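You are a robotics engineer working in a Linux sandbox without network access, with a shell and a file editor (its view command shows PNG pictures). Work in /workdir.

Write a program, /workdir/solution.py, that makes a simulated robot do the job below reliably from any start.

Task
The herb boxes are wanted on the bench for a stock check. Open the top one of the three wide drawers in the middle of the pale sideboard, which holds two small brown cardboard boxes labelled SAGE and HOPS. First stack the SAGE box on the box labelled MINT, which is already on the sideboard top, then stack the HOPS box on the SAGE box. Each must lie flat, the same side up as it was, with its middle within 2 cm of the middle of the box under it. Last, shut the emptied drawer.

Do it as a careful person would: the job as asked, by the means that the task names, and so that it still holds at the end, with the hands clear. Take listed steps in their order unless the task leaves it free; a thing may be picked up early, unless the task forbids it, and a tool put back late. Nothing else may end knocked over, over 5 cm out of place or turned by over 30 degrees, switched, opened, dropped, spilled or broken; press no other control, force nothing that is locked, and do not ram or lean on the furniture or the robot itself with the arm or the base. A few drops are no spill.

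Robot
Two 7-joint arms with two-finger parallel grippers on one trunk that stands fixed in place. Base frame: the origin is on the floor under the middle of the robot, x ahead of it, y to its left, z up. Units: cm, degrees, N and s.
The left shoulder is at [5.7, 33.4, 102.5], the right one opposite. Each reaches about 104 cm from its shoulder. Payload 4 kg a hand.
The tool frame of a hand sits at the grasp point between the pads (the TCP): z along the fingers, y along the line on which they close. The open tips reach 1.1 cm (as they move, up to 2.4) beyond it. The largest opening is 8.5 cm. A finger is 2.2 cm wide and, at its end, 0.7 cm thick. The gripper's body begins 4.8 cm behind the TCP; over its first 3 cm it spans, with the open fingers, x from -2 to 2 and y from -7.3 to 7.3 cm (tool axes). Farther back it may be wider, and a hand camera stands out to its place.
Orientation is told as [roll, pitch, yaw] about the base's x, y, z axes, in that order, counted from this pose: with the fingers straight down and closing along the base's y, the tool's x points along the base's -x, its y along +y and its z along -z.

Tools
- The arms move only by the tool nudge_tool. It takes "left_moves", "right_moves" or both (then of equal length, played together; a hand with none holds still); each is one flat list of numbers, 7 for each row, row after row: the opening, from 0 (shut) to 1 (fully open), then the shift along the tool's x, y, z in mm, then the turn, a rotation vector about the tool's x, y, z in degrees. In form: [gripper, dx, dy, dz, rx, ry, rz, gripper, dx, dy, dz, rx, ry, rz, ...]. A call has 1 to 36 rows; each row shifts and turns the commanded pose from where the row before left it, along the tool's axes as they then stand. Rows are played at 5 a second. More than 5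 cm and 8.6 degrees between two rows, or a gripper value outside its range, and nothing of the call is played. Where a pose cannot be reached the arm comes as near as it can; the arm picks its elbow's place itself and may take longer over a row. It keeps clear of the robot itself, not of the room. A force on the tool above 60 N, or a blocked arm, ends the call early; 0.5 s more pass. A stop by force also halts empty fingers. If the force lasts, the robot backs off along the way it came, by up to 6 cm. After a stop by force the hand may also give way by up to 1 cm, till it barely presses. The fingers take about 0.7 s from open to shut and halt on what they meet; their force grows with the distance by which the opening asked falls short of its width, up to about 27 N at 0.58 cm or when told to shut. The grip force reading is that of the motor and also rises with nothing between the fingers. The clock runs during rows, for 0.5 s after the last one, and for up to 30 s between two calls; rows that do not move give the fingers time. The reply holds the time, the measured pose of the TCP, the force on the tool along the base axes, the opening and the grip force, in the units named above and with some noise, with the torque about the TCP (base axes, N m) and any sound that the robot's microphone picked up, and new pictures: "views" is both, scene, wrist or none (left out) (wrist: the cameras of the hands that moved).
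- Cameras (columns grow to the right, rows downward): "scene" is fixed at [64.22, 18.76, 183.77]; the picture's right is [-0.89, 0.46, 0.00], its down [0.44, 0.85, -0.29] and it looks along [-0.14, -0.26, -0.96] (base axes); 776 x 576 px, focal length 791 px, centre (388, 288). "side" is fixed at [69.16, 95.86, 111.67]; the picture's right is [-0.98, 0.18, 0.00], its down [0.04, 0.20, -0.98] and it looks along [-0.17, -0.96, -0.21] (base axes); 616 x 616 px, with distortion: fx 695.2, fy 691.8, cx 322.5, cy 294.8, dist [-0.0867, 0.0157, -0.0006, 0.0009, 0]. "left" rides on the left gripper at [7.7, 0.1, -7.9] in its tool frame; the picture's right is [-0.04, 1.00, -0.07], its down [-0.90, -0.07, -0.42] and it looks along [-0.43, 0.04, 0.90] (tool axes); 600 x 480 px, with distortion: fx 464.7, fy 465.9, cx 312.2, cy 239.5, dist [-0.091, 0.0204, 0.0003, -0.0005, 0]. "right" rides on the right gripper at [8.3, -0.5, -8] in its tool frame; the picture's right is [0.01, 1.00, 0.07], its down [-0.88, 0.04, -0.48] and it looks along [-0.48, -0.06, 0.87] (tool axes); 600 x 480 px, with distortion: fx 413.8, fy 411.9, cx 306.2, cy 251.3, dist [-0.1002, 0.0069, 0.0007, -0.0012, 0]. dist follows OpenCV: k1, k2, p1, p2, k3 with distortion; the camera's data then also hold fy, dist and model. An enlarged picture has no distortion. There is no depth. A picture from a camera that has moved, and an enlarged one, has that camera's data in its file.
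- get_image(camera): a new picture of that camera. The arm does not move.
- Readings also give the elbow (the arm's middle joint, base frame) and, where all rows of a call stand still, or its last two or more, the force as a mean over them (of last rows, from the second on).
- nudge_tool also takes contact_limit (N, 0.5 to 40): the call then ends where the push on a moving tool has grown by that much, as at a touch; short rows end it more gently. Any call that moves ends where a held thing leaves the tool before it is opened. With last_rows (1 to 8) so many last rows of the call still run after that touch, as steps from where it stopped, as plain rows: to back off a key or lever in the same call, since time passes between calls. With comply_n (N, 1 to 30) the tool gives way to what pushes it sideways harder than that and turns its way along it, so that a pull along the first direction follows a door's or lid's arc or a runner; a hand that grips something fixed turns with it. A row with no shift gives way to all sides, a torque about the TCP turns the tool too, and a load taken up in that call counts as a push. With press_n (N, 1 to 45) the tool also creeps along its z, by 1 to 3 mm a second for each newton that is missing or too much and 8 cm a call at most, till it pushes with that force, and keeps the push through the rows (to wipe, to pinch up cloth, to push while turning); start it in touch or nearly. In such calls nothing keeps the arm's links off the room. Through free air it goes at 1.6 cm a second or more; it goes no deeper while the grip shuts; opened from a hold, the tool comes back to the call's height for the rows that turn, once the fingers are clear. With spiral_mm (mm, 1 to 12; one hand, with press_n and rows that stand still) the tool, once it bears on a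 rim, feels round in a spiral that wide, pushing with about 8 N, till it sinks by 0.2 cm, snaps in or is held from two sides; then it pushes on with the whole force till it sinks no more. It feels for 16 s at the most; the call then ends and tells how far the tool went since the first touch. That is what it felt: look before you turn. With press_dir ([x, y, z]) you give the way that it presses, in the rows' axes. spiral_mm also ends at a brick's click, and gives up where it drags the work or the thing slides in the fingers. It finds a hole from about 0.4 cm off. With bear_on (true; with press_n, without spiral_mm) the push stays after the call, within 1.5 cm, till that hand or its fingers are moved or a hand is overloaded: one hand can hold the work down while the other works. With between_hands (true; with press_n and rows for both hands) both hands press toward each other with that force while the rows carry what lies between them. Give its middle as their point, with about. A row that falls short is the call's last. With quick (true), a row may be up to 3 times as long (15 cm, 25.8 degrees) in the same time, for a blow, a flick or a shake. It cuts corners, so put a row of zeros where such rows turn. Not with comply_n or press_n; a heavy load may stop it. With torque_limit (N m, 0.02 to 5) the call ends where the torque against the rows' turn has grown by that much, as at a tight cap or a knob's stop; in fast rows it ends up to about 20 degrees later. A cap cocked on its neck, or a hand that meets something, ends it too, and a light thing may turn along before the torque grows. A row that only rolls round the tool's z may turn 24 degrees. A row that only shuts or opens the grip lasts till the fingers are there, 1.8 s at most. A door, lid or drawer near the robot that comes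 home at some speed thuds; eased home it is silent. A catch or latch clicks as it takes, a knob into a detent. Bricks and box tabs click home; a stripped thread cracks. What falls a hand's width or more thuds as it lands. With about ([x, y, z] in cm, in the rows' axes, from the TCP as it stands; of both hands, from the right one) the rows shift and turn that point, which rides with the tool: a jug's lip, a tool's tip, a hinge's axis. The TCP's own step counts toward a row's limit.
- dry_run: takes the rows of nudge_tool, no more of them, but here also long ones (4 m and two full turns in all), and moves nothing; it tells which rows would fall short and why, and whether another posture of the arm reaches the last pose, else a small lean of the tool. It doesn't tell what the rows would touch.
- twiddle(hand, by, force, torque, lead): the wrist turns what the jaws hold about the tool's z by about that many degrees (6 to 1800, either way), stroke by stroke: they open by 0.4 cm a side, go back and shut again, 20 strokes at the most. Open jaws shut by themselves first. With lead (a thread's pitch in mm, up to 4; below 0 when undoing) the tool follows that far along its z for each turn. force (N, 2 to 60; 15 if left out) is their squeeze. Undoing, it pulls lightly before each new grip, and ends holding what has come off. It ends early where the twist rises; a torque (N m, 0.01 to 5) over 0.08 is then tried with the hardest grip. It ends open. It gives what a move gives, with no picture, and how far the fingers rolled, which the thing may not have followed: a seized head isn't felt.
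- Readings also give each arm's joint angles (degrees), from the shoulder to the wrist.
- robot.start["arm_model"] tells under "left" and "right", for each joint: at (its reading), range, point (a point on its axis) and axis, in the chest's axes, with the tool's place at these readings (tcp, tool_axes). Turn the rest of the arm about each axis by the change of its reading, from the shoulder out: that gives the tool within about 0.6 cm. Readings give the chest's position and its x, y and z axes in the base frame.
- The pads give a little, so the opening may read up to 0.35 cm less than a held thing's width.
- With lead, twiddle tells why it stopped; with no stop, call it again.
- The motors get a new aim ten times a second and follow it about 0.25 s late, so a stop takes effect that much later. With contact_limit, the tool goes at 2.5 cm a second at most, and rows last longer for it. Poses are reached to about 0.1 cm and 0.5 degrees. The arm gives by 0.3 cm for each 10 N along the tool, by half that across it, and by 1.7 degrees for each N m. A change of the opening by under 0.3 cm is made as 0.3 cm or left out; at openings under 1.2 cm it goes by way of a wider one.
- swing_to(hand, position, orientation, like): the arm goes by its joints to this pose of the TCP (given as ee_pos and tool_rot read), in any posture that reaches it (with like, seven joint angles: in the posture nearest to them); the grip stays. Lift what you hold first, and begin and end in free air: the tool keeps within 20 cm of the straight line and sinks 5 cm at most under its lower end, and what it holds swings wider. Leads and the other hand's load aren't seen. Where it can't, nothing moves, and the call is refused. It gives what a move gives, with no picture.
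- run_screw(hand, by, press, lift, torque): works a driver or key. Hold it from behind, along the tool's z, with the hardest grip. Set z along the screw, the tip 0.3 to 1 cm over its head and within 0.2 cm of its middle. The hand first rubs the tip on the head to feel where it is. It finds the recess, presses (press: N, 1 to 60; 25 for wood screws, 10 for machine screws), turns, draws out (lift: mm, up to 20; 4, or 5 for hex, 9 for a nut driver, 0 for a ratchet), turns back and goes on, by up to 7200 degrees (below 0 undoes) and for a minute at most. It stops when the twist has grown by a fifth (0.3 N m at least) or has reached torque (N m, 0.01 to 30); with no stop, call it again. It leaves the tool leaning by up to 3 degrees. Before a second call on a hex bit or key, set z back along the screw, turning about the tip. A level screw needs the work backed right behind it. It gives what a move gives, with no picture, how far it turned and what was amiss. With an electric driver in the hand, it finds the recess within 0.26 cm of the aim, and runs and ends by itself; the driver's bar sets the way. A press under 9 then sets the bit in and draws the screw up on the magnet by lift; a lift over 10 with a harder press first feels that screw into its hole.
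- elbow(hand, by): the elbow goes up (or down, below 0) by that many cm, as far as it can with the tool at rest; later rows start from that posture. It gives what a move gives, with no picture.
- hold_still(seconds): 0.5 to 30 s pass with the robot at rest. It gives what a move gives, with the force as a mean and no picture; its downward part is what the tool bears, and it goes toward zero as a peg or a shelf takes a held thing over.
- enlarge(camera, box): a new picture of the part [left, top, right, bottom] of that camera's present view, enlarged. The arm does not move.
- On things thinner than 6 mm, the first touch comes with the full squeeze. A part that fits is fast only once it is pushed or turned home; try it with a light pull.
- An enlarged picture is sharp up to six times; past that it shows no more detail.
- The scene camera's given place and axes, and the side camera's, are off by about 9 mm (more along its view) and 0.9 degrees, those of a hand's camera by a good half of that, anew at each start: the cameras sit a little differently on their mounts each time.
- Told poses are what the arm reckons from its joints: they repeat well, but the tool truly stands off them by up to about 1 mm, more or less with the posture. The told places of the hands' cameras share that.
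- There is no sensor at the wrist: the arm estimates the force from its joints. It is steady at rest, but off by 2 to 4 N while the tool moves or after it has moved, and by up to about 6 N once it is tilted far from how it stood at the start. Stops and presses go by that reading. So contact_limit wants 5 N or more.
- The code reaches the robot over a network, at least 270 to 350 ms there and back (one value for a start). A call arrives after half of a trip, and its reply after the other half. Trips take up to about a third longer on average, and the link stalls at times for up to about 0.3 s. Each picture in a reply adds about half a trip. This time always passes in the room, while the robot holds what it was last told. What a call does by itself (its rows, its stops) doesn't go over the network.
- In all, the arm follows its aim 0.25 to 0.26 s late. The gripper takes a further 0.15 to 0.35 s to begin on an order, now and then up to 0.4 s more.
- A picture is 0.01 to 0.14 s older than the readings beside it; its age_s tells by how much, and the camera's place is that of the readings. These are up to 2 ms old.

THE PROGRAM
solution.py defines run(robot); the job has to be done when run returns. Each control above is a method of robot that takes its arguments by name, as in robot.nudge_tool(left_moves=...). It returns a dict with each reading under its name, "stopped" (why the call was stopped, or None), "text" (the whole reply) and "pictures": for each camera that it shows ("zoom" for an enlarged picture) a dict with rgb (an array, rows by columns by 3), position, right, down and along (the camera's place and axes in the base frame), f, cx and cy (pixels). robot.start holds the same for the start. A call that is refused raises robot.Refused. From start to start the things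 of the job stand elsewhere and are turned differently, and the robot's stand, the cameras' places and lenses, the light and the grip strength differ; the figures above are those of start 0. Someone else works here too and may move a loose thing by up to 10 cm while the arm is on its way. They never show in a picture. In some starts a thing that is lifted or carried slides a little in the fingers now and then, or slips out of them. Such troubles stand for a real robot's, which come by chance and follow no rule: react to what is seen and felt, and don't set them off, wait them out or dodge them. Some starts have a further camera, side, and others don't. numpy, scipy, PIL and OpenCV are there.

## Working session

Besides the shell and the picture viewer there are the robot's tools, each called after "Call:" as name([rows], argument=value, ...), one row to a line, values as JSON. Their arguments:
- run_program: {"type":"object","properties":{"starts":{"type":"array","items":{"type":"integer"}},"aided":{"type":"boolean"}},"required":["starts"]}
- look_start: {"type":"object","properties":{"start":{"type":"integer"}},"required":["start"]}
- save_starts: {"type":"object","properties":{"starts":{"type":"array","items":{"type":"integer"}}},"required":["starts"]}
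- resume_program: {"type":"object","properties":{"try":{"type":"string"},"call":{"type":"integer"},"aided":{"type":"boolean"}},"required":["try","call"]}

Start 0 reads:
clock: 0.0
left_ee_pos: [41.0, 20.87, 113.37]
left_tool_rot: [0.0, -0.1, 0.0]
left_force: [0.0, 0.0, 0.0]
left_moment: [0.0, 0.0, 0.0]
left_grip_width: 8.52
left_grasp_force: 0.0
left_joint angles: [-34.1, 23.1, -80.2, 80.6, 22.8, 94.7, 136.8]
left_elbow: [18.6, 42.81, 141.4]
right_ee_pos: [35.48, -12.54, 115.36]
right_tool_rot: [0.0, 0.0, 0.0]
right_force: [0.0, 0.0, 0.0]
right_moment: [0.0, 0.0, 0.0]
right_grip_width: 8.52
right_grasp_force: 0.0
right_joint angles: [31.0, 6.3, -4.1, 80.1, 0.4, 93.6, 144.9]
right_elbow: [10.21, -31.1, 144.29]
chest position: [0.01, -0.02, 102.48]
chest axes: [[1.0, 0.0, 0.0], [0.0, 1.0, 0.0], [0.0, 0.0, 1.0]]
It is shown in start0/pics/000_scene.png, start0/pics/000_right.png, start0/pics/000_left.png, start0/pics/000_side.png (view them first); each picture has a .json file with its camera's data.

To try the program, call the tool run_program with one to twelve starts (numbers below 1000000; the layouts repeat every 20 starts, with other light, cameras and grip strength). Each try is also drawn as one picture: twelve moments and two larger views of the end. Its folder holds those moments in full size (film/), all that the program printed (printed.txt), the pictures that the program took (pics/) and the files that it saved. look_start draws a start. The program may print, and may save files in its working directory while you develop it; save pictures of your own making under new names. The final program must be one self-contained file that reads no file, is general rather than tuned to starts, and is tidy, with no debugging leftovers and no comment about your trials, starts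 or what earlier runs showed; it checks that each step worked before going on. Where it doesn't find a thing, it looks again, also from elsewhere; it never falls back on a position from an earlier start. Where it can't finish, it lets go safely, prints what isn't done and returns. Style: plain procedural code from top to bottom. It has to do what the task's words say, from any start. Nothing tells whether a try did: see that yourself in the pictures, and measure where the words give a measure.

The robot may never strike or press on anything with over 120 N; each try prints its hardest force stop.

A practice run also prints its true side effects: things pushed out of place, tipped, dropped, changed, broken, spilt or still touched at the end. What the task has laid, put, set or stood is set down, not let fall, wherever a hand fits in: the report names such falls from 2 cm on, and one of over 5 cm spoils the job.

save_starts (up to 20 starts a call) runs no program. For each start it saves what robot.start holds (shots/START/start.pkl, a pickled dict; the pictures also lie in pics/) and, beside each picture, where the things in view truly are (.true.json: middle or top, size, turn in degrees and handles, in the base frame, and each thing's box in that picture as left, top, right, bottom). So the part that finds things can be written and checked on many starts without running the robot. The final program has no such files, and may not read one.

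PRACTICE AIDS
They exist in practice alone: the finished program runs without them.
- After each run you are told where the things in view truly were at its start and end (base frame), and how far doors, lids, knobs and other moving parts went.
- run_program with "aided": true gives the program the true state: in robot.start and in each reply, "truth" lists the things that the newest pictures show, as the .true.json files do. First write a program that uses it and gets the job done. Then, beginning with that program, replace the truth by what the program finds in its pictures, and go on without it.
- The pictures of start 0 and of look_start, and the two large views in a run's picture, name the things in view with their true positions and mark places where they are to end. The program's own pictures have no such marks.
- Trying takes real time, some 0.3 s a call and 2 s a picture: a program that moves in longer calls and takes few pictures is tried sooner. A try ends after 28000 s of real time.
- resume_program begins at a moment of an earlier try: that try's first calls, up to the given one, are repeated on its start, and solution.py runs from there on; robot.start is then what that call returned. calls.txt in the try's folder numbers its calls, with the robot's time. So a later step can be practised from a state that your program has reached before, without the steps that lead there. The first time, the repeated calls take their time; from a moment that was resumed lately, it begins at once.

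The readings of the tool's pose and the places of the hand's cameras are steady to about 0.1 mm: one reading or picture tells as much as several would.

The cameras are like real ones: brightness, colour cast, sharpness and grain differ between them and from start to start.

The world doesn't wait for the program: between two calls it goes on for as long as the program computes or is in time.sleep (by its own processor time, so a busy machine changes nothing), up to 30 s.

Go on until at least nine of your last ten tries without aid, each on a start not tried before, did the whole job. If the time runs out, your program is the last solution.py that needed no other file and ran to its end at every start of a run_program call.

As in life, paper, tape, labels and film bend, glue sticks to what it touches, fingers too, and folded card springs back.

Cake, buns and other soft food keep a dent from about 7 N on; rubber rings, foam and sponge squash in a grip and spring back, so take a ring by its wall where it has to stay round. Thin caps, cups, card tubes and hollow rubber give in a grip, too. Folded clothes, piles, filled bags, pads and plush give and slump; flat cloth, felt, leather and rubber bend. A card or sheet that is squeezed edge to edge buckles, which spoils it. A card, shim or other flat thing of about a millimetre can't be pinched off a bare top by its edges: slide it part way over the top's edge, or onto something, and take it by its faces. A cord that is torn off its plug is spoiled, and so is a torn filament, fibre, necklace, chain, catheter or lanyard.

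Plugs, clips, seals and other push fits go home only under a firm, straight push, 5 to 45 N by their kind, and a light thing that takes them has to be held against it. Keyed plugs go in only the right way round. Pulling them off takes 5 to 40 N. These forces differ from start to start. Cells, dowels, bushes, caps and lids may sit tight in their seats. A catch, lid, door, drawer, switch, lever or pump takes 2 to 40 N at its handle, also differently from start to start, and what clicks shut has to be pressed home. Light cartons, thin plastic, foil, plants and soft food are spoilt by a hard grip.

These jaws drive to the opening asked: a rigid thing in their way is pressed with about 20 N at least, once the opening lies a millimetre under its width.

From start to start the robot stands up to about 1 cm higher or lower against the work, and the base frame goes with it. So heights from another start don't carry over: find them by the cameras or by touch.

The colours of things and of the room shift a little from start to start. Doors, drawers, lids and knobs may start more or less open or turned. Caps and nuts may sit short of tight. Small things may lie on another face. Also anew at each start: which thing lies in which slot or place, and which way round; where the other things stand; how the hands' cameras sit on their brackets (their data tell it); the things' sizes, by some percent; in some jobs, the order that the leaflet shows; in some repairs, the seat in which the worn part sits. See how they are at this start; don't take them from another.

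```bash
cd /workdir; ls -laR . | head -50; for f in start0/pics/*.json; do echo $f; cat $f; echo; done; nproc; python3 -V
```

```text
.:
total 16
drwxr-xr-x  4 agent agent 4096 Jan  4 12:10 .
drwxr-xr-x 22 root  root  4096 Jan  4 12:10 ..
drwxr-xr-x  2 agent agent 4096 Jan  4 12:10 pics
drwxr-xr-x  3 agent agent 4096 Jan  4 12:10 start0

./pics:
total 8
drwxr-xr-x 2 agent agent 4096 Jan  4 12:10 .
drwxr-xr-x 4 agent agent 4096 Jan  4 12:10 ..

./start0:
total 12
drwxr-xr-x 3 agent agent 4096 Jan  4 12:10 .
drwxr-xr-x 4 agent agent 4096 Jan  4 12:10 ..
drwxr-xr-x 2 agent agent 4096 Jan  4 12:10 pics

./start0/pics:
total 1760
drwxr-xr-x 2 agent agent   4096 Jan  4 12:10 .
drwxr-xr-x 3 agent agent   4096 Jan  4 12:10 ..
-rw-r--r-- 1 agent agent    273 Jan  1  1970 000_left.json
-rw-r--r-- 1 agent agent 361870 Jan  1  1970 000_left.png
-rw-r--r-- 1 agent agent    277 Jan  1  1970 000_right.json
-rw-r--r-- 1 agent agent 323768 Jan  1  1970 000_right.png
-rw-r--r-- 1 agent agent    196 Jan  1  1970 000_scene.json
-rw-r--r-- 1 agent agent 586697 Jan  1  1970 000_scene.png
-rw-r--r-- 1 agent agent    275 Jan  1  1970 000_side.json
-rw-r--r-- 1 agent agent 494867 Jan  1  1970 000_side.png
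start0/pics/000_left.json
{"position": [33.32, 21.04, 121.19], "right": [0.0448, 0.9968, 0.0667], "down": [0.9025, -0.069, 0.4251], "along": [0.4283, 0.0411, -0.9026], "f": 464.7, "cx": 312.2, "cy": 239.5, "fy": 465.9, "dist": [-0.091, 0.0204, 0.0003, -0.0005, 0], "model": "radial", "age_s": 0.037}
start0/pics/000_right.json
{"position": [27.26, -13.02, 123.27], "right": [-0.0062, 0.9973, -0.0729], "down": [0.876, 0.0406, 0.4807], "along": [0.4824, -0.0609, -0.8739], "f": 413.8, "cx": 306.2, "cy": 251.3, "fy": 411.9, "dist": [-0.1002, 0.0069, 0.0007, -0.0012, 0], "model": "radial", "age_s": 0.043}
start0/pics/000_scene.json
{"position": [64.22, 18.76, 183.77], "right": [-0.8856, 0.4645, 0.0], "down": [0.4442, 0.8469, -0.2924], "along": [-0.1358, -0.2589, -0.9563], "f": 791.3, "cx": 388.0, "cy": 288.0, "age_s": 0.082}
start0/pics/000_side.json
{"position": [69.16, 95.86, 111.67], "right": [-0.9839, 0.1786, 0.0], "down": [0.0371, 0.2042, -0.9782], "along": [-0.1747, -0.9625, -0.2075], "f": 695.2, "cx": 322.5, "cy": 294.8, "fy": 691.8, "dist": [-0.0867, 0.0157, -0.0006, 0.0009, 0], "model": "radial", "age_s": 0.105}
2
Python 3.13.15
```

View /workdir/start0/pics/000_scene.png

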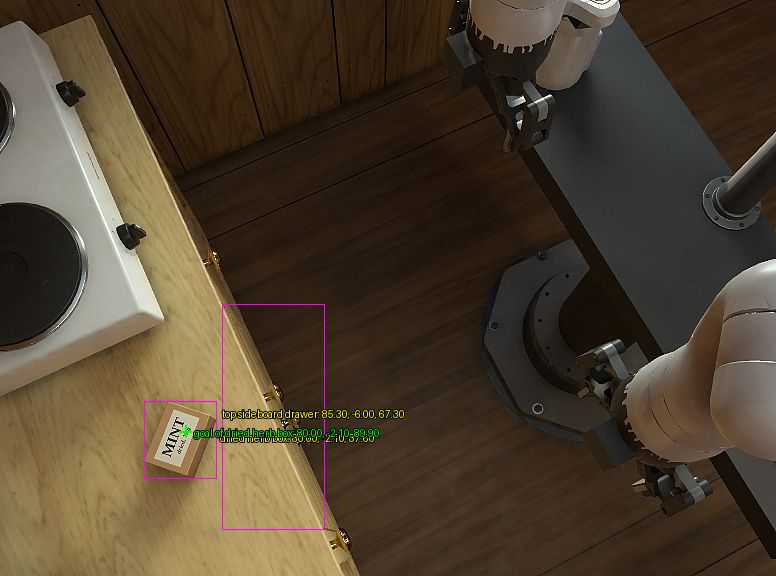

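View /workdir/start0/pics/000_right.png

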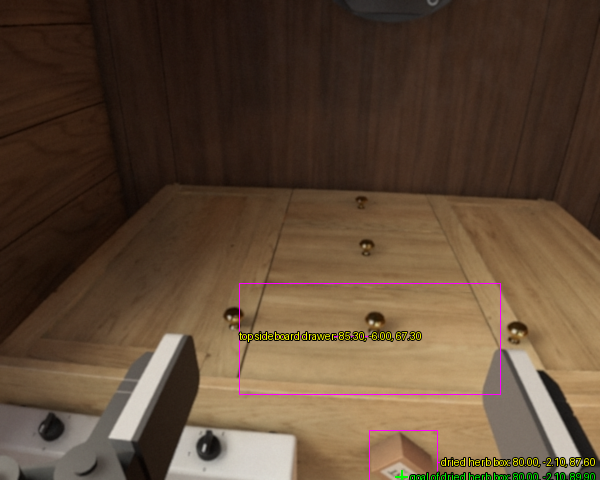

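View /workdir/start0/pics/000_left.png

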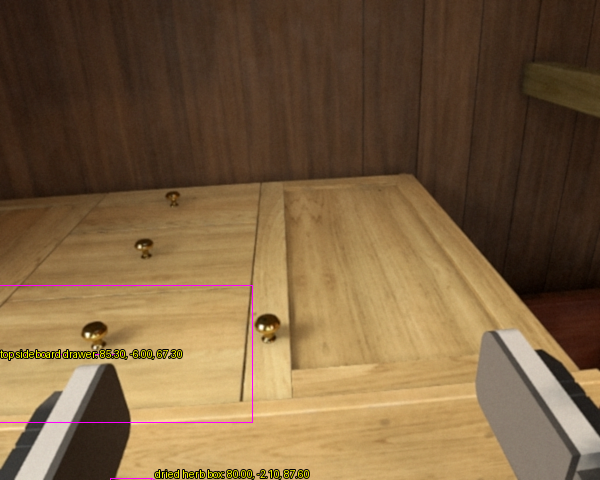

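View /workdir/start0/pics/000_side.png

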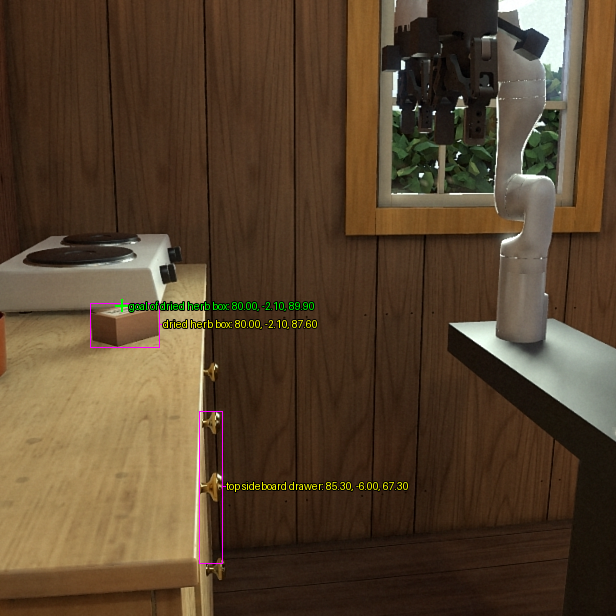

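Call:
save_starts(starts=[0,1,2,3,4,5,6,7,8,9,10,11,12,13,14,15,16,17,18,19])

```text
shots/0: start.pkl, pics/000_scene.true.json, pics/000_right.true.json, pics/000_left.true.json, pics/000_side.true.json
shots/1: start.pkl, pics/000_scene.true.json, pics/000_right.true.json, pics/000_left.true.json, pics/000_side.true.json
shots/2: start.pkl, pics/000_scene.true.json, pics/000_right.true.json, pics/000_left.true.json, pics/000_side.true.json
shots/3: start.pkl, pics/000_scene.true.json, pics/000_right.true.json, pics/000_left.true.json
shots/4: start.pkl, pics/000_scene.true.json, pics/000_right.true.json, pics/000_left.true.json
shots/5: start.pkl, pics/000_scene.true.json, pics/000_right.true.json, pics/000_left.true.json, pics/000_side.true.json
shots/6: start.pkl, pics/000_scene.true.json, pics/000_right.true.json, pics/000_left.true.json, pics/000_side.true.json
shots/7: start.pkl, pics/000_scene.true.json, pics/000_right.true.json, pics/000_left.true.json
shots/8: start.pkl, pics/000_scene.true.json, pics/000_right.true.json, pics/000_left.true.json
shots/9: start.pkl, pics/000_scene.true.json, pics/000_right.true.json, pics/000_left.true.json, pics/000_side.true.json
shots/10: start.pkl, pics/000_scene.true.json, pics/000_right.true.json, pics/000_left.true.json, pics/000_side.true.json
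shots/11: start.pkl, pics/000_scene.true.json, pics/000_right.true.json, pics/000_left.true.json, pics/000_side.true.json
shots/12: start.pkl, pics/000_scene.true.json, pics/000_right.true.json, pics/000_left.true.json
shots/13: start.pkl, pics/000_scene.true.json, pics/000_right.true.json, pics/000_left.true.json, pics/000_side.true.json
shots/14: start.pkl, pics/000_scene.true.json, pics/000_right.true.json, pics/000_left.true.json
shots/15: start.pkl, pics/000_scene.true.json, pics/000_right.true.json, pics/000_left.true.json, pics/000_side.true.json
shots/16: start.pkl, pics/000_scene.true.json, pics/000_right.true.json, pics/000_left.true.json, pics/000_side.true.json
shots/17: start.pkl, pics/000_scene.true.json, pics/000_right.true.json, pics/000_left.true.json, pics/000_side.true.json
shots/18: start.pkl, pics/000_scene.true.json, pics/000_right.true.json, pics/000_left.true.json, pics/000_side.true.json
shots/19: start.pkl, pics/000_scene.true.json, pics/000_right.true.json, pics/000_left.true.json, pics/000_side.true.json
```

```bash
cd /workdir; ls shots/0 shots/0/pics; for f in shots/0/pics/*.true.json; do echo $f; cat $f; echo; done; python3 -c "
import pickle,pprint
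s=pickle.load(open('shots/0/start.pkl','rb'))
for k,v in s.items():
    if k=='pictures':
        for c,p in v.items(): print(c,{a:(b if a!='rgb' else b.shape) for a,b in p.items()})
    else: print(k,v)
"; pip list 2>/dev/null
```

```text
shots/0:
pics
start.pkl

shots/0/pics:
000_left.json
000_left.png
000_left.true.json
000_right.json
000_right.png
000_right.true.json
000_scene.json
000_scene.png
000_scene.true.json
000_side.json
000_side.png
000_side.true.json
shots/0/pics/000_left.true.json
{"time_s": 0.0, "things": [{"name": "top sideboard drawer", "centre": [85.3, -6.0, 67.3], "handles": [[68.0, -5.8, 70.6]], "moves": "slides", "axis": [-1.0, 0.01, 0.0], "now": 0.0, "shut_open": [0.0, 34.8], "box": [-6, 285, 252, 422]}, {"name": "dried herb box", "centre": [80.0, -2.1, 87.6], "size": [7.5, 5.5, 4.0], "yaw": -135.0, "tilt": 0, "foot_top_z": [85.6, 89.6], "box": [110, 478, 151, 495]}]}
shots/0/pics/000_right.true.json
{"time_s": 0.0, "things": [{"name": "top sideboard drawer", "centre": [85.3, -6.0, 67.3], "handles": [[68.0, -5.8, 70.6]], "moves": "slides", "axis": [-1.0, 0.01, 0.0], "now": 0.0, "shut_open": [0.0, 34.8], "box": [239, 283, 500, 394]}, {"name": "dried herb box", "centre": [80.0, -2.1, 87.6], "size": [7.5, 5.5, 4.0], "yaw": -135.0, "tilt": 0, "foot_top_z": [85.6, 89.6], "box": [369, 430, 437, 495]}]}
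shots/0/pics/000_scene.true.json
{"time_s": 0.0, "things": [{"name": "top sideboard drawer", "centre": [85.3, -6.0, 67.3], "handles": [[68.0, -5.8, 70.6]], "moves": "slides", "axis": [-1.0, 0.01, 0.0], "now": 0.0, "shut_open": [0.0, 34.8], "box": [222, 304, 324, 529]}, {"name": "dried herb box", "centre": [80.0, -2.1, 87.6], "size": [7.5, 5.5, 4.0], "yaw": -135.0, "tilt": 0, "foot_top_z": [85.6, 89.6], "box": [144, 401, 216, 478]}]}
shots/0/pics/000_side.true.json
{"time_s": 0.0, "things": [{"name": "top sideboard drawer", "centre": [85.3, -6.0, 67.3], "handles": [[68.0, -5.8, 70.6]], "moves": "slides", "axis": [-1.0, 0.01, 0.0], "now": 0.0, "shut_open": [0.0, 34.8], "box": [199, 411, 222, 563]}, {"name": "dried herb box", "centre": [80.0, -2.1, 87.6], "size": [7.5, 5.5, 4.0], "yaw": -135.0, "tilt": 0, "foot_top_z": [85.6, 89.6], "box": [90, 303, 159, 347]}]}
stopped None
text clock: 0.0
left_ee_pos: [41.0, 20.87, 113.37]
left_tool_rot: [0.0, -0.1, 0.0]
left_force: [0.0, 0.0, 0.0]
left_moment: [0.0, 0.0, 0.0]
left_grip_width: 8.52
left_grasp_force: 0.0
left_joint angles: [-34.1, 23.1, -80.2, 80.6, 22.8, 94.7, 136.8]
left_elbow: [18.6, 42.81, 141.4]
right_ee_pos: [35.48, -12.54, 115.36]
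right_tool_rot: [0.0, 0.0, 0.0]
right_force: [0.0, 0.0, 0.0]
right_moment: [0.0, 0.0, 0.0]
right_grip_width: 8.52
right_grasp_force: 0.0
right_joint angles: [31.0, 6.3, -4.1, 80.1, 0.4, 93.6, 144.9]
right_elbow: [10.21, -31.1, 144.29]
chest position: [0.01, -0.02, 102.48]
chest axes: [[1.0, 0.0, 0.0], [0.0, 1.0, 0.0], [0.0, 0.0, 1.0]]
clock 0.0
left_ee_pos [41.0, 20.87, 113.37]
left_tool_rot [0.0, -0.1, 0.0]
left_force [0.0, 0.0, 0.0]
left_moment [0.0, 0.0, 0.0]
left_grip_width 8.52
left_grasp_force 0.0
left_joint angles [-34.1, 23.1, -80.2, 80.6, 22.8, 94.7, 136.8]
left_elbow [18.6, 42.81, 141.4]
right_ee_pos [35.48, -12.54, 115.36]
right_tool_rot [0.0, 0.0, 0.0]
right_force [0.0, 0.0, 0.0]
right_moment [0.0, 0.0, 0.0]
right_grip_width 8.52
right_grasp_force 0.0
right_joint angles [31.0, 6.3, -4.1, 80.1, 0.4, 93.6, 144.9]
right_elbow [10.21, -31.1, 144.29]
chest position [0.01, -0.02, 102.48]
chest axes [[1.0, 0.0, 0.0], [0.0, 1.0, 0.0], [0.0, 0.0, 1.0]]
scene {'position': array([ 64.22,  18.76, 183.77]), 'right': array([-0.8856,  0.4645,  0.    ]), 'down': array([ 0.4442,  0.8469, -0.2924]), 'along': array([-0.1358, -0.2589, -0.9563]), 'f': 791.3, 'cx': 388.0, 'cy': 288.0, 'age_s': 0.082, 'rgb': (576, 776, 3)}
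right {'position': array([ 27.26, -13.02, 123.27]), 'right': array([-0.0062,  0.9973, -0.0729]), 'down': array([0.876 , 0.0406, 0.4807]), 'along': array([ 0.4824, -0.0609, -0.8739]), 'f': 413.8, 'cx': 306.2, 'cy': 251.3, 'fy': 411.9, 'dist': array([-0.1002,  0.0069,  0.0007, -0.0012,  0.    ]), 'model': 'radial', 'age_s': 0.043, 'rgb': (480, 600, 3)}
left {'position': array([ 33.32,  21.04, 121.19]), 'right': array([0.0448, 0.9968, 0.0667]), 'down': array([ 0.9025, -0.069 ,  0.4251]), 'along': array([ 0.4283,  0.0411, -0.9026]), 'f': 464.7, 'cx': 312.2, 'cy': 239.5, 'fy': 465.9, 'dist': array([-0.091 ,  0.0204,  0.0003, -0.0005,  0.    ]), 'model': 'radial', 'age_s': 0.037, 'rgb': (480, 600, 3)}
side {'position': array([ 69.16,  95.86, 111.67]), 'right': array([-0.9839,  0.1786,  0.    ]), 'down': array([ 0.0371,  0.2042, -0.9782]), 'along': array([-0.1747, -0.9625, -0.2075]), 'f': 695.2, 'cx': 322.5, 'cy': 294.8, 'fy': 691.8, 'dist': array([-0.0867,  0.0157, -0.0006,  0.0009,  0.    ]), 'model': 'radial', 'age_s': 0.105, 'rgb': (616, 616, 3)}
arm_model {'left': {'at': [-34.09, 23.07, -80.22, 80.64, 22.84, 94.71, 136.75], 'range': [[-175.0, 175.0], [-126.0, 126.0], [-175.0, 175.0], [2.0, 145.0], [-175.0, 175.0], [-117.0, 117.0], [-175.0, 175.0]], 'point': [[6.0, 33.0, -12.84], [5.7, 33.45, 0.0], [12.17, 38.59, 19.36], [18.58, 42.8, 38.96], [33.28, 28.15, 40.95], [40.95, 20.9, 41.84], [40.97, 20.87, 25.1]], 'axis': [[0.0, 0.0, -1.0], [-0.5605, 0.8282, 0.0], [0.3245, 0.2196, 0.92], [0.6556, 0.6489, -0.3862], [0.7255, -0.6831, 0.084], [0.6855, 0.7281, 0.0006], [0.0017, -0.0008, -1.0]], 'slides': [False, False, False, False, False, False, False], 'tcp': [41.0, 20.86, 10.89], 'tool_axes': [[-1.0, 0.0004, -0.0017], [0.0004, 1.0, -0.0008], [0.0017, -0.0008, -1.0]]}, 'right': {'at':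 [31.05, 6.29, -4.09, 80.07, 0.44, 93.64, 144.93], 'range': [[-175.0, 175.0], [-126.0, 126.0], [-175.0, 175.0], [2.0, 145.0], [-175.0, 175.0], [-117.0, 117.0], [-175.0, 175.0]], 'point': [[6.0, -33.0, -12.84], [6.28, -33.46, 0.0], [8.58, -32.82, 20.91], [10.19, -31.11, 41.83], [26.84, -18.63, 43.16], [35.48, -12.54, 43.84], [35.48, -12.53, 27.09]], 'axis': [[0.0, 0.0, 1.0], [-0.5157, 0.8568, 0.0], [-0.0938, -0.0565, -0.994], [-0.5751, 0.818, 0.0078], [-0.8167, -0.5736, -0.0638], [-0.5747, 0.8183, 0.0001], [-0.0001, -0.0002, 1.0]], 'slides': [False, False, False, False, False, False, False], 'tcp': [35.48, -12.52, 12.89], 'tool_axes': [[-1.0, -0.0001, -0.0001], [-0.0001, 1.0, 0.0002], [0.0001, 0.0002, -1.0]]}}
```

```bash
cd /workdir; python3 -c "
import pickle,json
for i in range(20):
    s=pickle.load(open(f'shots/{i}/start.pkl','rb'))
    print(i,s['left_ee_pos'],s['left_tool_rot'],s['right_ee_pos'],s['right_tool_rot'],s['chest position'],s['pictures']['scene']['position'],s['pictures']['scene']['along'],s['pictures']['scene']['f'],s['pictures']['scene']['rgb'].shape)
    seen=set()
    for c in s['pictures']:
        t=json.load(open(f'shots/{i}/pics/000_{c}.true.json'))
        for o in (t if isinstance(t,list) else t.get('things',[])):
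            o={k:v for k,v in o.items() if k!='box'}
            k=json.dumps(o)
            if k not in seen: seen.add(k); print('    ',k)
"
python3 -c "
from PIL import Image
for c,(w,h) in dict(scene=(388,288),left=(375,300),right=(375,300)).items():
    M=Image.new('RGB',(w*5,h*4))
    for i in range(20):
        M.paste(Image.open(f'shots/{i}/pics/000_{c}.png').resize((w,h)),((i%5)*w,(i//5)*h))
    M.save(f'pics/m_{c}.png')
"
```

```text
0 [41.0, 20.87, 113.37] [0.0, -0.1, 0.0] [35.48, -12.54, 115.36] [0.0, 0.0, 0.0] [0.01, -0.02, 102.48] [ 64.22  18.76 183.77] [-0.1358 -0.2589 -0.9563] 791.3 (576, 776, 3)
     {"name": "top sideboard drawer", "centre": [85.3, -6.0, 67.3], "handles": [[68.0, -5.8, 70.6]], "moves": "slides", "axis": [-1.0, 0.01, 0.0], "now": 0.0, "shut_open": [0.0, 34.8]}
     {"name": "dried herb box", "centre": [80.0, -2.1, 87.6], "size": [7.5, 5.5, 4.0], "yaw": -135.0, "tilt": 0, "foot_top_z": [85.6, 89.6]}
1 [45.16, 8.73, 105.91] [0.0, 0.0, 0.0] [38.77, -24.74, 113.56] [-0.1, -0.1, 0.0] [0.01, 0.0, 102.45] [ 14.32  75.37 115.19] [ 0.2926 -0.9148 -0.2783] 771.6 (576, 776, 3)
     {"name": "top sideboard drawer", "centre": [66.8, -5.6, 66.9], "handles": [[49.4, -6.3, 70.2]], "moves": "slides", "axis": [-1.0, -0.04, 0.0], "now": 5.44, "shut_open": [0.0, 34.8]}
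     {"name": "dried herb box", "centre": [62.8, 0.5, 62.7], "size": [7.5, 5.5, 4.0], "yaw": -129.0, "tilt": 0, "foot_top_z": [60.7, 64.7]}
     {"name": "dried herb box", "centre": [64.2, -2.0, 87.2], "size": [7.5, 5.5, 4.0], "yaw": -120.0, "tilt": 0, "foot_top_z": [85.2, 89.2]}
     {"name": "dried herb box", "centre": [74.0, -15.5, 62.7], "size": [7.5, 5.5, 4.0], "yaw": 56.0, "tilt": 0, "foot_top_z": [60.7, 64.7]}
     {"name": "left hot plate heat dial", "centre": [63.4, -28.3, 89.5], "handles": [[63.6, -28.3, 89.5]], "moves": "turns", "axis": [-0.98, -0.04, 0.18], "pivot": [64.5, -28.2, 89.3], "now": 210.0, "shut_open": [210.0, 0.0]}
     {"name": "right hot plate heat dial", "centre": [64.2, -51.3, 89.5], "handles": [[64.4, -51.3, 89.5]], "moves": "turns", "axis": [-0.98, -0.04, 0.18], "pivot": [65.3, -51.2, 89.3], "now": 210.0, "shut_open": [210.0, 0.0]}
2 [41.31, 20.07, 114.79] [0.0, 0.0, 0.1] [42.68, -17.04, 111.59] [0.0, 0.0, 0.0] [-0.01, 0.0, 102.48] [ 62.58  -6.91 182.69] [-0.2513  0.1148 -0.9611] 791.3 (576, 776, 3)
     {"name": "top sideboard drawer", "centre": [74.9, -0.1, 67.5], "handles": [[57.6, -0.6, 70.8]], "moves": "slides", "axis": [-1.0, -0.03, 0.0], "now": 0.0, "shut_open": [0.0, 34.8]}
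     {"name": "dried herb box", "centre": [65.2, 1.8, 87.8], "size": [7.5, 5.5, 4.0], "yaw": 109.0, "tilt": 0, "foot_top_z": [85.8, 89.8]}
     {"name": "left hot plate heat dial", "centre": [66.0, -22.8, 90.1], "handles": [[66.1, -22.8, 90.1]], "moves": "turns", "axis": [-0.98, -0.03, 0.18], "pivot": [67.0, -22.8, 89.9], "now": 210.0, "shut_open": [210.0, 0.0]}
     {"name": "right hot plate heat dial", "centre": [66.7, -45.8, 90.1], "handles": [[66.8, -45.8, 90.1]], "moves": "turns", "axis": [-0.98, -0.03, 0.18], "pivot": [67.7, -45.8, 89.9], "now": 210.0, "shut_open": [210.0, 0.0]}
3 [36.59, 8.74, 115.58] [0.0, 0.0, 0.0] [42.61, -17.28, 114.71] [0.0, 0.0, 0.0] [0.02, -0.01, 102.47] [  3.05  -0.77 149.44] [ 0.66   -0.0592 -0.7489] 398.1 (576, 776, 3)
     {"name": "top sideboard drawer", "centre": [82.5, -4.7, 68.1], "handles": [[65.3, -2.8, 71.4]], "moves": "slides", "axis": [-0.99, 0.11, 0.0], "now": 6.64, "shut_open": [0.0, 34.8]}
     {"name": "dried herb box", "centre": [87.3, -6.8, 63.9], "size": [7.5, 5.5, 4.0], "yaw": -3.0, "tilt": 0, "foot_top_z": [61.9, 65.9]}
     {"name": "dried herb box", "centre": [85.4, -8.1, 88.4], "size": [7.5, 5.5, 4.0], "yaw": 1.0, "tilt": 0, "foot_top_z": [86.4, 90.4]}
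     {"name": "dried herb box", "centre": [96.0, -14.2, 63.9], "size": [7.5, 5.5, 4.0], "yaw": -121.0, "tilt": 0, "foot_top_z": [61.9, 65.9]}
     {"name": "left hot plate heat dial", "centre": [77.1, -26.7, 90.7], "handles": [[77.2, -26.7, 90.7]], "moves": "turns", "axis": [-0.98, 0.11, 0.18], "pivot": [78.1, -26.8, 90.5], "now": 210.0, "shut_open": [210.0, 0.0]}
4 [46.09, 28.75, 106.48] [0.0, 0.0, 0.0] [43.07, -15.88, 107.55] [0.0, 0.1, 0.1] [0.01, 0.0, 102.48] [  2.54  -0.25 148.73] [ 0.5967 -0.0185 -0.8023] 374.9 (576, 776, 3)
     {"name": "top sideboard drawer", "centre": [74.1, -0.4, 67.5], "handles": [[56.9, 1.4, 70.8]], "moves": "slides", "axis": [-0.99, 0.1, 0.0], "now": 5.35, "shut_open": [0.0, 34.8]}
     {"name": "dried herb box", "centre": [84.4, 6.9, 63.3], "size": [7.5, 5.5, 4.0], "yaw": 4.0, "tilt": 0, "foot_top_z": [61.3, 65.3]}
     {"name": "dried herb box", "centre": [76.7, 4.7, 87.8], "size": [7.5, 5.5, 4.0], "yaw": -117.0, "tilt": 0, "foot_top_z": [85.8, 89.8]}
     {"name": "dried herb box", "centre": [86.1, -3.2, 63.3], "size": [7.5, 5.5, 4.0], "yaw": 11.0, "tilt": 0, "foot_top_z": [61.3, 65.3]}
     {"name": "left hot plate heat dial", "centre": [67.6, -22.3, 90.1], "handles": [[67.7, -22.3, 90.1]], "moves": "turns", "axis": [-0.98, 0.1, 0.18], "pivot": [68.6, -22.4, 89.9], "now": 210.0, "shut_open": [210.0, 0.0]}
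     {"name": "right hot plate heat dial", "centre": [65.2, -45.2, 90.1], "handles": [[65.3, -45.2, 90.1]], "moves": "turns", "axis": [-0.98, 0.1, 0.18], "pivot": [66.2, -45.3, 89.9], "now": 210.0, "shut_open": [210.0, 0.0]}
5 [38.09, 25.73, 113.98] [0.0, 0.0, 0.0] [36.26, -9.64, 116.74] [0.0, 0.1, 0.1] [-0.0, -0.0, 102.49] [-101.79  224.15  180.68] [ 0.5324 -0.7882 -0.3087] 791.3 (576, 776, 3)
     {"name": "top sideboard drawer", "centre": [80.9, 11.1, 68.5], "handles": [[63.6, 9.4, 71.8]], "moves": "slides", "axis": [-1.0, -0.1, 0.0], "now": 3.61, "shut_open": [0.0, 34.8]}
     {"name": "dried herb box", "centre": [80.2, 5.6, 88.8], "size": [7.5, 5.5, 4.0], "yaw": -165.0, "tilt": 0, "foot_top_z": [86.8, 90.8]}
     {"name": "dried herb box", "centre": [91.9, 0.2, 64.3], "size": [7.5, 5.5, 4.0], "yaw": -2.0, "tilt": 0, "foot_top_z": [62.3, 66.3]}
6 [41.46, 19.82, 115.87] [-0.1, 0.1, -0.1] [43.72, -14.23, 110.86] [0.0, 0.0, 0.1] [0.01, -0.01, 102.49] [ 69.49  12.76 183.17] [-0.234  -0.1207 -0.9647] 691.3 (576, 776, 3)
     {"name": "top sideboard drawer", "centre": [80.3, 5.5, 67.9], "handles": [[63.0, 4.0, 71.2]], "moves": "slides", "axis": [-1.0, -0.09, 0.0], "now": 0.0, "shut_open": [0.0, 34.8]}
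     {"name": "dried herb box", "centre": [73.4, 4.3, 88.2], "size": [7.5, 5.5, 4.0], "yaw": -131.0, "tilt": 0, "foot_top_z": [86.2, 90.2]}
     {"name": "left hot plate heat dial", "centre": [72.8, -17.8, 90.5], "handles": [[72.9, -17.7, 90.5]], "moves": "turns", "axis": [-0.98, -0.09, 0.18], "pivot": [73.8, -17.7, 90.3], "now": 210.0, "shut_open": [210.0, 0.0]}
7 [37.49, 26.68, 114.76] [0.1, 0.0, 0.1] [35.81, -11.37, 114.86] [0.0, 0.1, 0.0] [0.01, -0.0, 102.5] [  1.85  -0.29 147.97] [ 0.5166 -0.0198 -0.856 ] 304.4 (576, 776, 3)
     {"name": "top sideboard drawer", "centre": [73.9, 2.9, 68.4], "handles": [[56.5, 3.6, 71.7]], "moves": "slides", "axis": [-1.0, 0.05, 0.0], "now": 5.11, "shut_open": [0.0, 34.8]}
     {"name": "dried herb box", "centre": [67.7, 6.6, 88.7], "size": [7.5, 5.5, 4.0], "yaw": -58.0, "tilt": 0, "foot_top_z": [86.7, 90.7]}
     {"name": "dried herb box", "centre": [86.2, -0.2, 64.2], "size": [7.5, 5.5, 4.0], "yaw": 109.0, "tilt": 0, "foot_top_z": [62.2, 66.2]}
     {"name": "left hot plate heat dial", "centre": [68.4, -19.4, 91.0], "handles": [[68.5, -19.4, 91.0]], "moves": "turns", "axis": [-0.98, 0.05, 0.18], "pivot": [69.4, -19.5, 90.8], "now": 210.0, "shut_open": [210.0, 0.0]}
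8 [37.33, 4.57, 105.72] [0.0, 0.0, 0.0] [41.88, -34.56, 111.21] [0.1, -0.1, 0.0] [-0.0, -0.0, 102.48] [ 26.64  71.96 112.68] [ 0.055  -0.968  -0.2449] 771.6 (576, 776, 3)
     {"name": "top sideboard drawer", "centre": [68.1, -12.7, 67.4], "handles": [[50.8, -12.0, 70.7]], "moves": "slides", "axis": [-1.0, 0.04, 0.0], "now": 4.26, "shut_open": [0.0, 34.8]}
     {"name": "dried herb box", "centre": [73.2, -8.6, 63.3], "size": [7.5, 5.5, 4.0], "yaw": -173.0, "tilt": 0, "foot_top_z": [61.3, 65.3]}
     {"name": "dried herb box", "centre": [63.3, -15.1, 87.7], "size": [7.5, 5.5, 4.0], "yaw": -177.0, "tilt": 0, "foot_top_z": [85.7, 89.7]}
     {"name": "dried herb box", "centre": [74.0, -18.3, 63.3], "size": [7.5, 5.5, 4.0], "yaw": -22.0, "tilt": 0, "foot_top_z": [61.3, 65.3]}
     {"name": "left hot plate heat dial", "centre": [61.8, -35.0, 90.1], "handles": [[61.9, -35.0, 90.0]], "moves": "turns", "axis": [-0.98, 0.04, 0.18], "pivot": [62.8, -35.0, 89.9], "now": 210.0, "shut_open": [210.0, 0.0]}
     {"name": "right hot plate heat dial", "centre": [60.8, -58.0, 90.1], "handles": [[60.9, -58.0, 90.0]], "moves": "turns", "axis": [-0.98, 0.04, 0.18], "pivot": [61.8, -58.0, 89.9], "now": 210.0, "shut_open": [210.0, 0.0]}
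     {"name": "hot plate", "centre": [75.4, -47.1, 90.0], "size": [46.0, 27.1, 8.5], "yaw": -93.0, "tilt": 0, "foot_top_z": [85.7, 94.2]}
9 [41.11, 20.62, 110.66] [0.0, 0.0, 0.0] [42.4, -17.7, 110.05] [0.0, 0.0, -0.1] [0.0, 0.0, 102.48] [ -7.44 149.3  150.96] [ 0.2588 -0.9    -0.3507] 791.3 (576, 776, 3)
     {"name": "top sideboard drawer", "centre": [69.0, -2.3, 68.6], "handles": [[51.8, -0.6, 71.9]], "moves": "slides", "axis": [-0.99, 0.1, 0.0], "now": 3.44, "shut_open": [0.0, 34.8]}
     {"name": "dried herb box", "centre": [68.9, 4.2, 64.5], "size": [7.5, 5.5, 4.0], "yaw": 137.0, "tilt": 0, "foot_top_z": [62.5, 66.5]}
     {"name": "dried herb box", "centre": [69.4, 1.9, 88.9], "size": [7.5, 5.5, 4.0], "yaw": -81.0, "tilt": 0, "foot_top_z": [86.9, 90.9]}
     {"name": "dried herb box", "centre": [73.8, -10.5, 64.5], "size": [7.5, 5.5, 4.0], "yaw": -124.0, "tilt": 0, "foot_top_z": [62.5, 66.5]}
     {"name": "left hot plate heat dial", "centre": [60.6, -24.1, 91.3], "handles": [[60.7, -24.1, 91.2]], "moves": "turns", "axis": [-0.98, 0.1, 0.18], "pivot": [61.6, -24.2, 91.1], "now": 210.0, "shut_open": [210.0, 0.0]}
     {"name": "right hot plate heat dial", "centre": [58.2, -47.0, 91.3], "handles": [[58.4, -47.0, 91.2]], "moves": "turns", "axis": [-0.98, 0.1, 0.18], "pivot": [59.3, -47.1, 91.1], "now": 210.0, "shut_open": [210.0, 0.0]}
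     {"name": "hot plate", "centre": [73.4, -37.0, 91.2], "size": [46.0, 27.1, 8.5], "yaw": -96.0, "tilt": 0, "foot_top_z": [86.9, 95.4]}
10 [42.4, 17.79, 111.11] [0.0, 0.0, 0.0] [44.07, -13.18, 105.58] [0.0, 0.0, 0.0] [-0.01, 0.01, 102.47] [-22.11 116.32 196.44] [ 0.3526 -0.7081 -0.6117] 791.3 (576, 776, 3)
     {"name": "top sideboard drawer", "centre": [68.9, 0.8, 68.0], "handles": [[51.6, 2.3, 71.3]], "moves": "slides", "axis": [-1.0, 0.08, 0.0], "now": 5.0, "shut_open": [0.0, 34.8]}
     {"name": "dried herb box", "centre": [74.9, 9.9, 63.8], "size": [7.5, 5.5, 4.0], "yaw": -165.0, "tilt": 0, "foot_top_z": [61.8, 65.8]}
     {"name": "dried herb box", "centre": [67.7, 1.2, 88.3], "size": [7.5, 5.5, 4.0], "yaw": 58.0, "tilt": 0, "foot_top_z": [86.3, 90.3]}
     {"name": "dried herb box", "centre": [72.8, -9.9, 63.8], "size": [7.5, 5.5, 4.0], "yaw": -82.0, "tilt": 0, "foot_top_z": [61.8, 65.8]}
     {"name": "left hot plate heat dial", "centre": [62.4, -21.2, 90.6], "handles": [[62.5, -21.2, 90.6]], "moves": "turns", "axis": [-0.98, 0.08, 0.18], "pivot": [63.4, -21.3, 90.4], "now": 210.0, "shut_open": [210.0, 0.0]}
     {"name": "right hot plate heat dial", "centre": [60.4, -44.1, 90.6], "handles": [[60.6, -44.2, 90.6]], "moves": "turns", "axis": [-0.98, 0.08, 0.18], "pivot": [61.5, -44.2, 90.4], "now": 210.0, "shut_open": [210.0, 0.0]}
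     {"name": "hot plate", "centre": [75.5, -33.9, 90.5], "size": [46.0, 27.1, 8.5], "yaw": -95.0, "tilt": 0, "foot_top_z": [86.3, 94.8]}
11 [47.45, 26.52, 108.74] [0.0, -0.1, 0.1] [36.73, -7.95, 113.26] [-0.1, 0.0, 0.2] [0.0, -0.01, 102.49] [ 26.81  25.98 180.46] [ 0.1702 -0.2563 -0.9515] 791.3 (576, 776, 3)
     {"name": "top sideboard drawer", "centre": [76.3, -0.3, 67.5], "handles": [[59.0, 1.3, 70.8]], "moves": "slides", "axis": [-1.0, 0.09, 0.0], "now": 0.0, "shut_open": [0.0, 34.8]}
     {"name": "dried herb box", "centre": [71.5, 8.7, 87.8], "size": [7.5, 5.5, 4.0], "yaw": -180.0, "tilt": 0, "foot_top_z": [85.8, 89.8]}
     {"name": "left hot plate heat dial", "centre": [64.6, -21.8, 90.1], "handles": [[64.7, -21.8, 90.1]], "moves": "turns", "axis": [-0.98, 0.09, 0.18], "pivot": [65.6, -21.9, 89.9], "now": 210.0, "shut_open": [210.0, 0.0]}
12 [41.72, 19.32, 114.61] [0.0, 0.0, 0.0] [44.03, -13.22, 110.2] [0.0, 0.0, 0.0] [0.01, 0.0, 102.48] [  2.61   0.79 148.85] [ 0.6064  0.058  -0.793 ] 378.6 (576, 776, 3)
     {"name": "top sideboard drawer", "centre": [75.7, 0.2, 68.5], "handles": [[58.3, 0.0, 71.8]], "moves": "slides", "axis": [-1.0, -0.01, 0.0], "now": 6.41, "shut_open": [0.0, 34.8]}
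     {"name": "dried herb box", "centre": [83.2, 8.1, 64.4], "size": [7.5, 5.5, 4.0], "yaw": 152.0, "tilt": 0, "foot_top_z": [62.4, 66.4]}
     {"name": "dried herb box", "centre": [77.9, 1.1, 88.8], "size": [7.5, 5.5, 4.0], "yaw": -4.0, "tilt": 0, "foot_top_z": [86.8, 90.8]}
     {"name": "dried herb box", "centre": [87.3, -7.9, 64.4], "size": [7.5, 5.5, 4.0], "yaw": 135.0, "tilt": 0, "foot_top_z": [62.4, 66.4]}
     {"name": "left hot plate heat dial", "centre": [72.8, -22.3, 91.1], "handles": [[73.0, -22.3, 91.1]], "moves": "turns", "axis": [-0.98, -0.01, 0.18], "pivot": [73.9, -22.3, 91.0], "now": 210.0, "shut_open": [210.0, 0.0]}
13 [39.59, 23.37, 114.22] [0.0, 0.0, -0.1] [42.34, -17.97, 115.8] [-0.1, 0.1, 0.0] [0.0, -0.0, 102.5] [ 53.4  -21.84 180.41] [-0.0575  0.2435 -0.9682] 767.8 (576, 776, 3)
     {"name": "top sideboard drawer", "centre": [76.6, 1.6, 67.7], "handles": [[59.3, 0.6, 71.0]], "moves": "slides", "axis": [-1.0, -0.06, 0.0], "now": 6.79, "shut_open": [0.0, 34.8]}
     {"name": "dried herb box", "centre": [75.2, 5.1, 88.0], "size": [7.5, 5.5, 4.0], "yaw": 19.0, "tilt": 0, "foot_top_z": [86.0, 90.0]}
     {"name": "dried herb box", "centre": [73.5, 3.7, 63.5], "size": [7.5, 5.5, 4.0], "yaw": -43.0, "tilt": 0, "foot_top_z": [61.5, 65.5]}
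     {"name": "left hot plate heat dial", "centre": [75.2, -21.0, 90.3], "handles": [[75.3, -21.0, 90.3]], "moves": "turns", "axis": [-0.98, -0.06, 0.18], "pivot": [76.2, -21.0, 90.1], "now": 210.0, "shut_open": [210.0, 0.0]}
14 [41.97, 18.77, 110.15] [0.0, -0.1, 0.1] [42.72, -17.07, 109.45] [0.0, -0.1, -0.1] [0.01, 0.01, 102.49] [ 50.93  22.98 182.49] [-0.0541 -0.299  -0.9527] 791.3 (576, 776, 3)
     {"name": "top sideboard drawer", "centre": [78.4, -5.6, 68.4], "handles": [[61.1, -3.8, 71.7]], "moves": "slides", "axis": [-0.99, 0.11, 0.0], "now": 6.35, "shut_open": [0.0, 34.8]}
     {"name": "dried herb box", "centre": [75.5, 6.6, 64.3], "size": [7.5, 5.5, 4.0], "yaw": -177.0, "tilt": 0, "foot_top_z": [62.3, 66.3]}
     {"name": "dried herb box", "centre": [71.7, -3.5, 88.7], "size": [7.5, 5.5, 4.0], "yaw": -72.0, "tilt": 0, "foot_top_z": [86.7, 90.7]}
     {"name": "left hot plate heat dial", "centre": [72.7, -27.6, 91.1], "handles": [[72.8, -27.7, 91.0]], "moves": "turns", "axis": [-0.98, 0.11, 0.18], "pivot": [73.7, -27.8, 90.9], "now": 210.0, "shut_open": [210.0, 0.0]}
15 [43.29, 15.61, 109.22] [0.1, -0.1, 0.0] [40.5, -21.78, 111.19] [0.0, -0.1, 0.0] [-0.02, -0.0, 102.48] [  9.29  95.57 156.19] [ 0.3247 -0.7884 -0.5224] 791.3 (576, 776, 3)
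     {"name": "top sideboard drawer", "centre": [77.4, -2.2, 66.8], "handles": [[60.1, -1.4, 70.1]], "moves": "slides", "axis": [-1.0, 0.05, 0.0], "now": 5.13, "shut_open": [0.0, 34.8]}
     {"name": "dried herb box", "centre": [73.2, -6.6, 87.1], "size": [7.5, 5.5, 4.0], "yaw": -21.0, "tilt": 0, "foot_top_z": [85.1, 89.1]}
     {"name": "dried herb box", "centre": [84.1, -9.6, 62.6], "size": [7.5, 5.5, 4.0], "yaw": -159.0, "tilt": 0, "foot_top_z": [60.6, 64.6]}
     {"name": "left hot plate heat dial", "centre": [71.8, -24.5, 89.4], "handles": [[71.9, -24.5, 89.4]], "moves": "turns", "axis": [-0.98, 0.05, 0.18], "pivot": [72.8, -24.5, 89.2], "now": 210.0, "shut_open": [210.0, 0.0]}
16 [36.75, 8.06, 114.15] [0.0, 0.1, 0.0] [48.13, -25.29, 104.38] [0.0, 0.0, -0.1] [-0.0, 0.02, 102.49] [ 65.62  -2.01 183.86] [-0.2531 -0.034  -0.9668] 716.3 (576, 776, 3)
     {"name": "top sideboard drawer", "centre": [78.6, -4.6, 66.7], "handles": [[61.3, -5.9, 70.0]], "moves": "slides", "axis": [-1.0, -0.07, 0.0], "now": 0.0, "shut_open": [0.0, 34.8]}
     {"name": "dried herb box", "centre": [66.9, -7.5, 87.0], "size": [7.5, 5.5, 4.0], "yaw": -37.0, "tilt": 0, "foot_top_z": [85.0, 89.0]}
     {"name": "left hot plate heat dial", "centre": [70.7, -27.8, 89.4], "handles": [[70.8, -27.7, 89.3]], "moves": "turns", "axis": [-0.98, -0.07, 0.18], "pivot": [71.8, -27.7, 89.2], "now": 210.0, "shut_open": [210.0, 0.0]}
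     {"name": "right hot plate heat dial", "centre": [72.4, -50.7, 89.4], "handles": [[72.6, -50.7, 89.3]], "moves": "turns", "axis": [-0.98, -0.07, 0.18], "pivot": [73.5, -50.6, 89.2], "now": 210.0, "shut_open": [210.0, 0.0]}
     {"name": "hot plate", "centre": [85.6, -38.2, 89.3], "size": [46.0, 27.1, 8.5], "yaw": -86.0, "tilt": 0, "foot_top_z": [85.0, 93.5]}
17 [44.57, 11.21, 111.84] [0.0, 0.1, 0.0] [48.42, -37.17, 107.28] [0.0, 0.0, -0.1] [-0.01, 0.01, 102.48] [ 59.06  76.01 118.43] [-0.1391 -0.9446 -0.2974] 781.1 (576, 776, 3)
     {"name": "top sideboard drawer", "centre": [82.6, -13.5, 68.0], "handles": [[65.4, -11.4, 71.3]], "moves": "slides", "axis": [-0.99, 0.12, 0.0], "now": 2.59, "shut_open": [0.0, 34.8]}
     {"name": "dried herb box", "centre": [76.1, -16.7, 88.3], "size": [7.5, 5.5, 4.0], "yaw": -163.0, "tilt": 0, "foot_top_z": [86.3, 90.3]}
     {"name": "dried herb box", "centre": [77.6, -21.0, 63.9], "size": [7.5, 5.5, 4.0], "yaw": -4.0, "tilt": 0, "foot_top_z": [61.9, 65.9]}
     {"name": "left hot plate heat dial", "centre": [72.9, -34.9, 90.6], "handles": [[73.1, -35.0, 90.6]], "moves": "turns", "axis": [-0.98, 0.12, 0.18], "pivot": [74.0, -35.1, 90.5], "now": 210.0, "shut_open": [210.0, 0.0]}
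     {"name": "right hot plate heat dial", "centre": [70.1, -57.8, 90.6], "handles": [[70.3, -57.8, 90.6]], "moves": "turns", "axis": [-0.98, 0.12, 0.18], "pivot": [71.2, -57.9, 90.5], "now": 210.0, "shut_open": [210.0, 0.0]}
     {"name": "hot plate", "centre": [85.5, -48.1, 90.6], "size": [46.0, 27.1, 8.5], "yaw": -97.0, "tilt": 0, "foot_top_z": [86.3, 94.8]}
18 [43.15, 15.93, 109.67] [-0.1, -0.1, 0.0] [43.76, -13.93, 111.6] [0.0, 0.1, 0.0] [0.0, 0.01, 102.48] [ 59.02 -16.26 184.14] [ 0.0302  0.1718 -0.9847] 656.0 (576, 776, 3)
     {"name": "top sideboard drawer", "centre": [89.9, -0.1, 67.3], "handles": [[72.6, -0.1, 70.6]], "moves": "slides", "axis": [-1.0, 0.0, 0.0], "now": 0.0, "shut_open": [0.0, 34.8]}
     {"name": "dried herb box", "centre": [95.1, -4.5, 87.6], "size": [7.5, 5.5, 4.0], "yaw": 168.0, "tilt": 0, "foot_top_z": [85.6, 89.6]}
     {"name": "left hot plate heat dial", "centre": [80.4, -22.6, 89.9], "handles": [[80.5, -22.6, 89.9]], "moves": "turns", "axis": [-0.98, 0.0, 0.18], "pivot": [81.4, -22.6, 89.7], "now": 210.0, "shut_open": [210.0, 0.0]}
19 [42.59, 17.19, 114.51] [0.0, 0.0, -0.1] [38.04, -25.89, 113.02] [-0.1, 0.0, -0.1] [0.0, -0.02, 102.49] [ 59.75  -3.68 184.69] [-0.0944 -0.0952 -0.991 ] 659.4 (576, 776, 3)
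     {"name": "top sideboard drawer", "centre": [83.1, -7.2, 67.9], "handles": [[65.8, -7.8, 71.2]], "moves": "slides", "axis": [-1.0, -0.03, 0.0], "now": 0.0, "shut_open": [0.0, 34.8]}
     {"name": "dried herb box", "centre": [78.5, -3.4, 88.2], "size": [7.5, 5.5, 4.0], "yaw": -143.0, "tilt": 0, "foot_top_z": [86.2, 90.2]}
     {"name": "left hot plate heat dial", "centre": [74.3, -30.0, 90.5], "handles": [[74.4, -30.0, 90.5]], "moves": "turns", "axis": [-0.98, -0.03, 0.18], "pivot": [75.3, -30.0, 90.3], "now": 210.0, "shut_open": [210.0, 0.0]}
```

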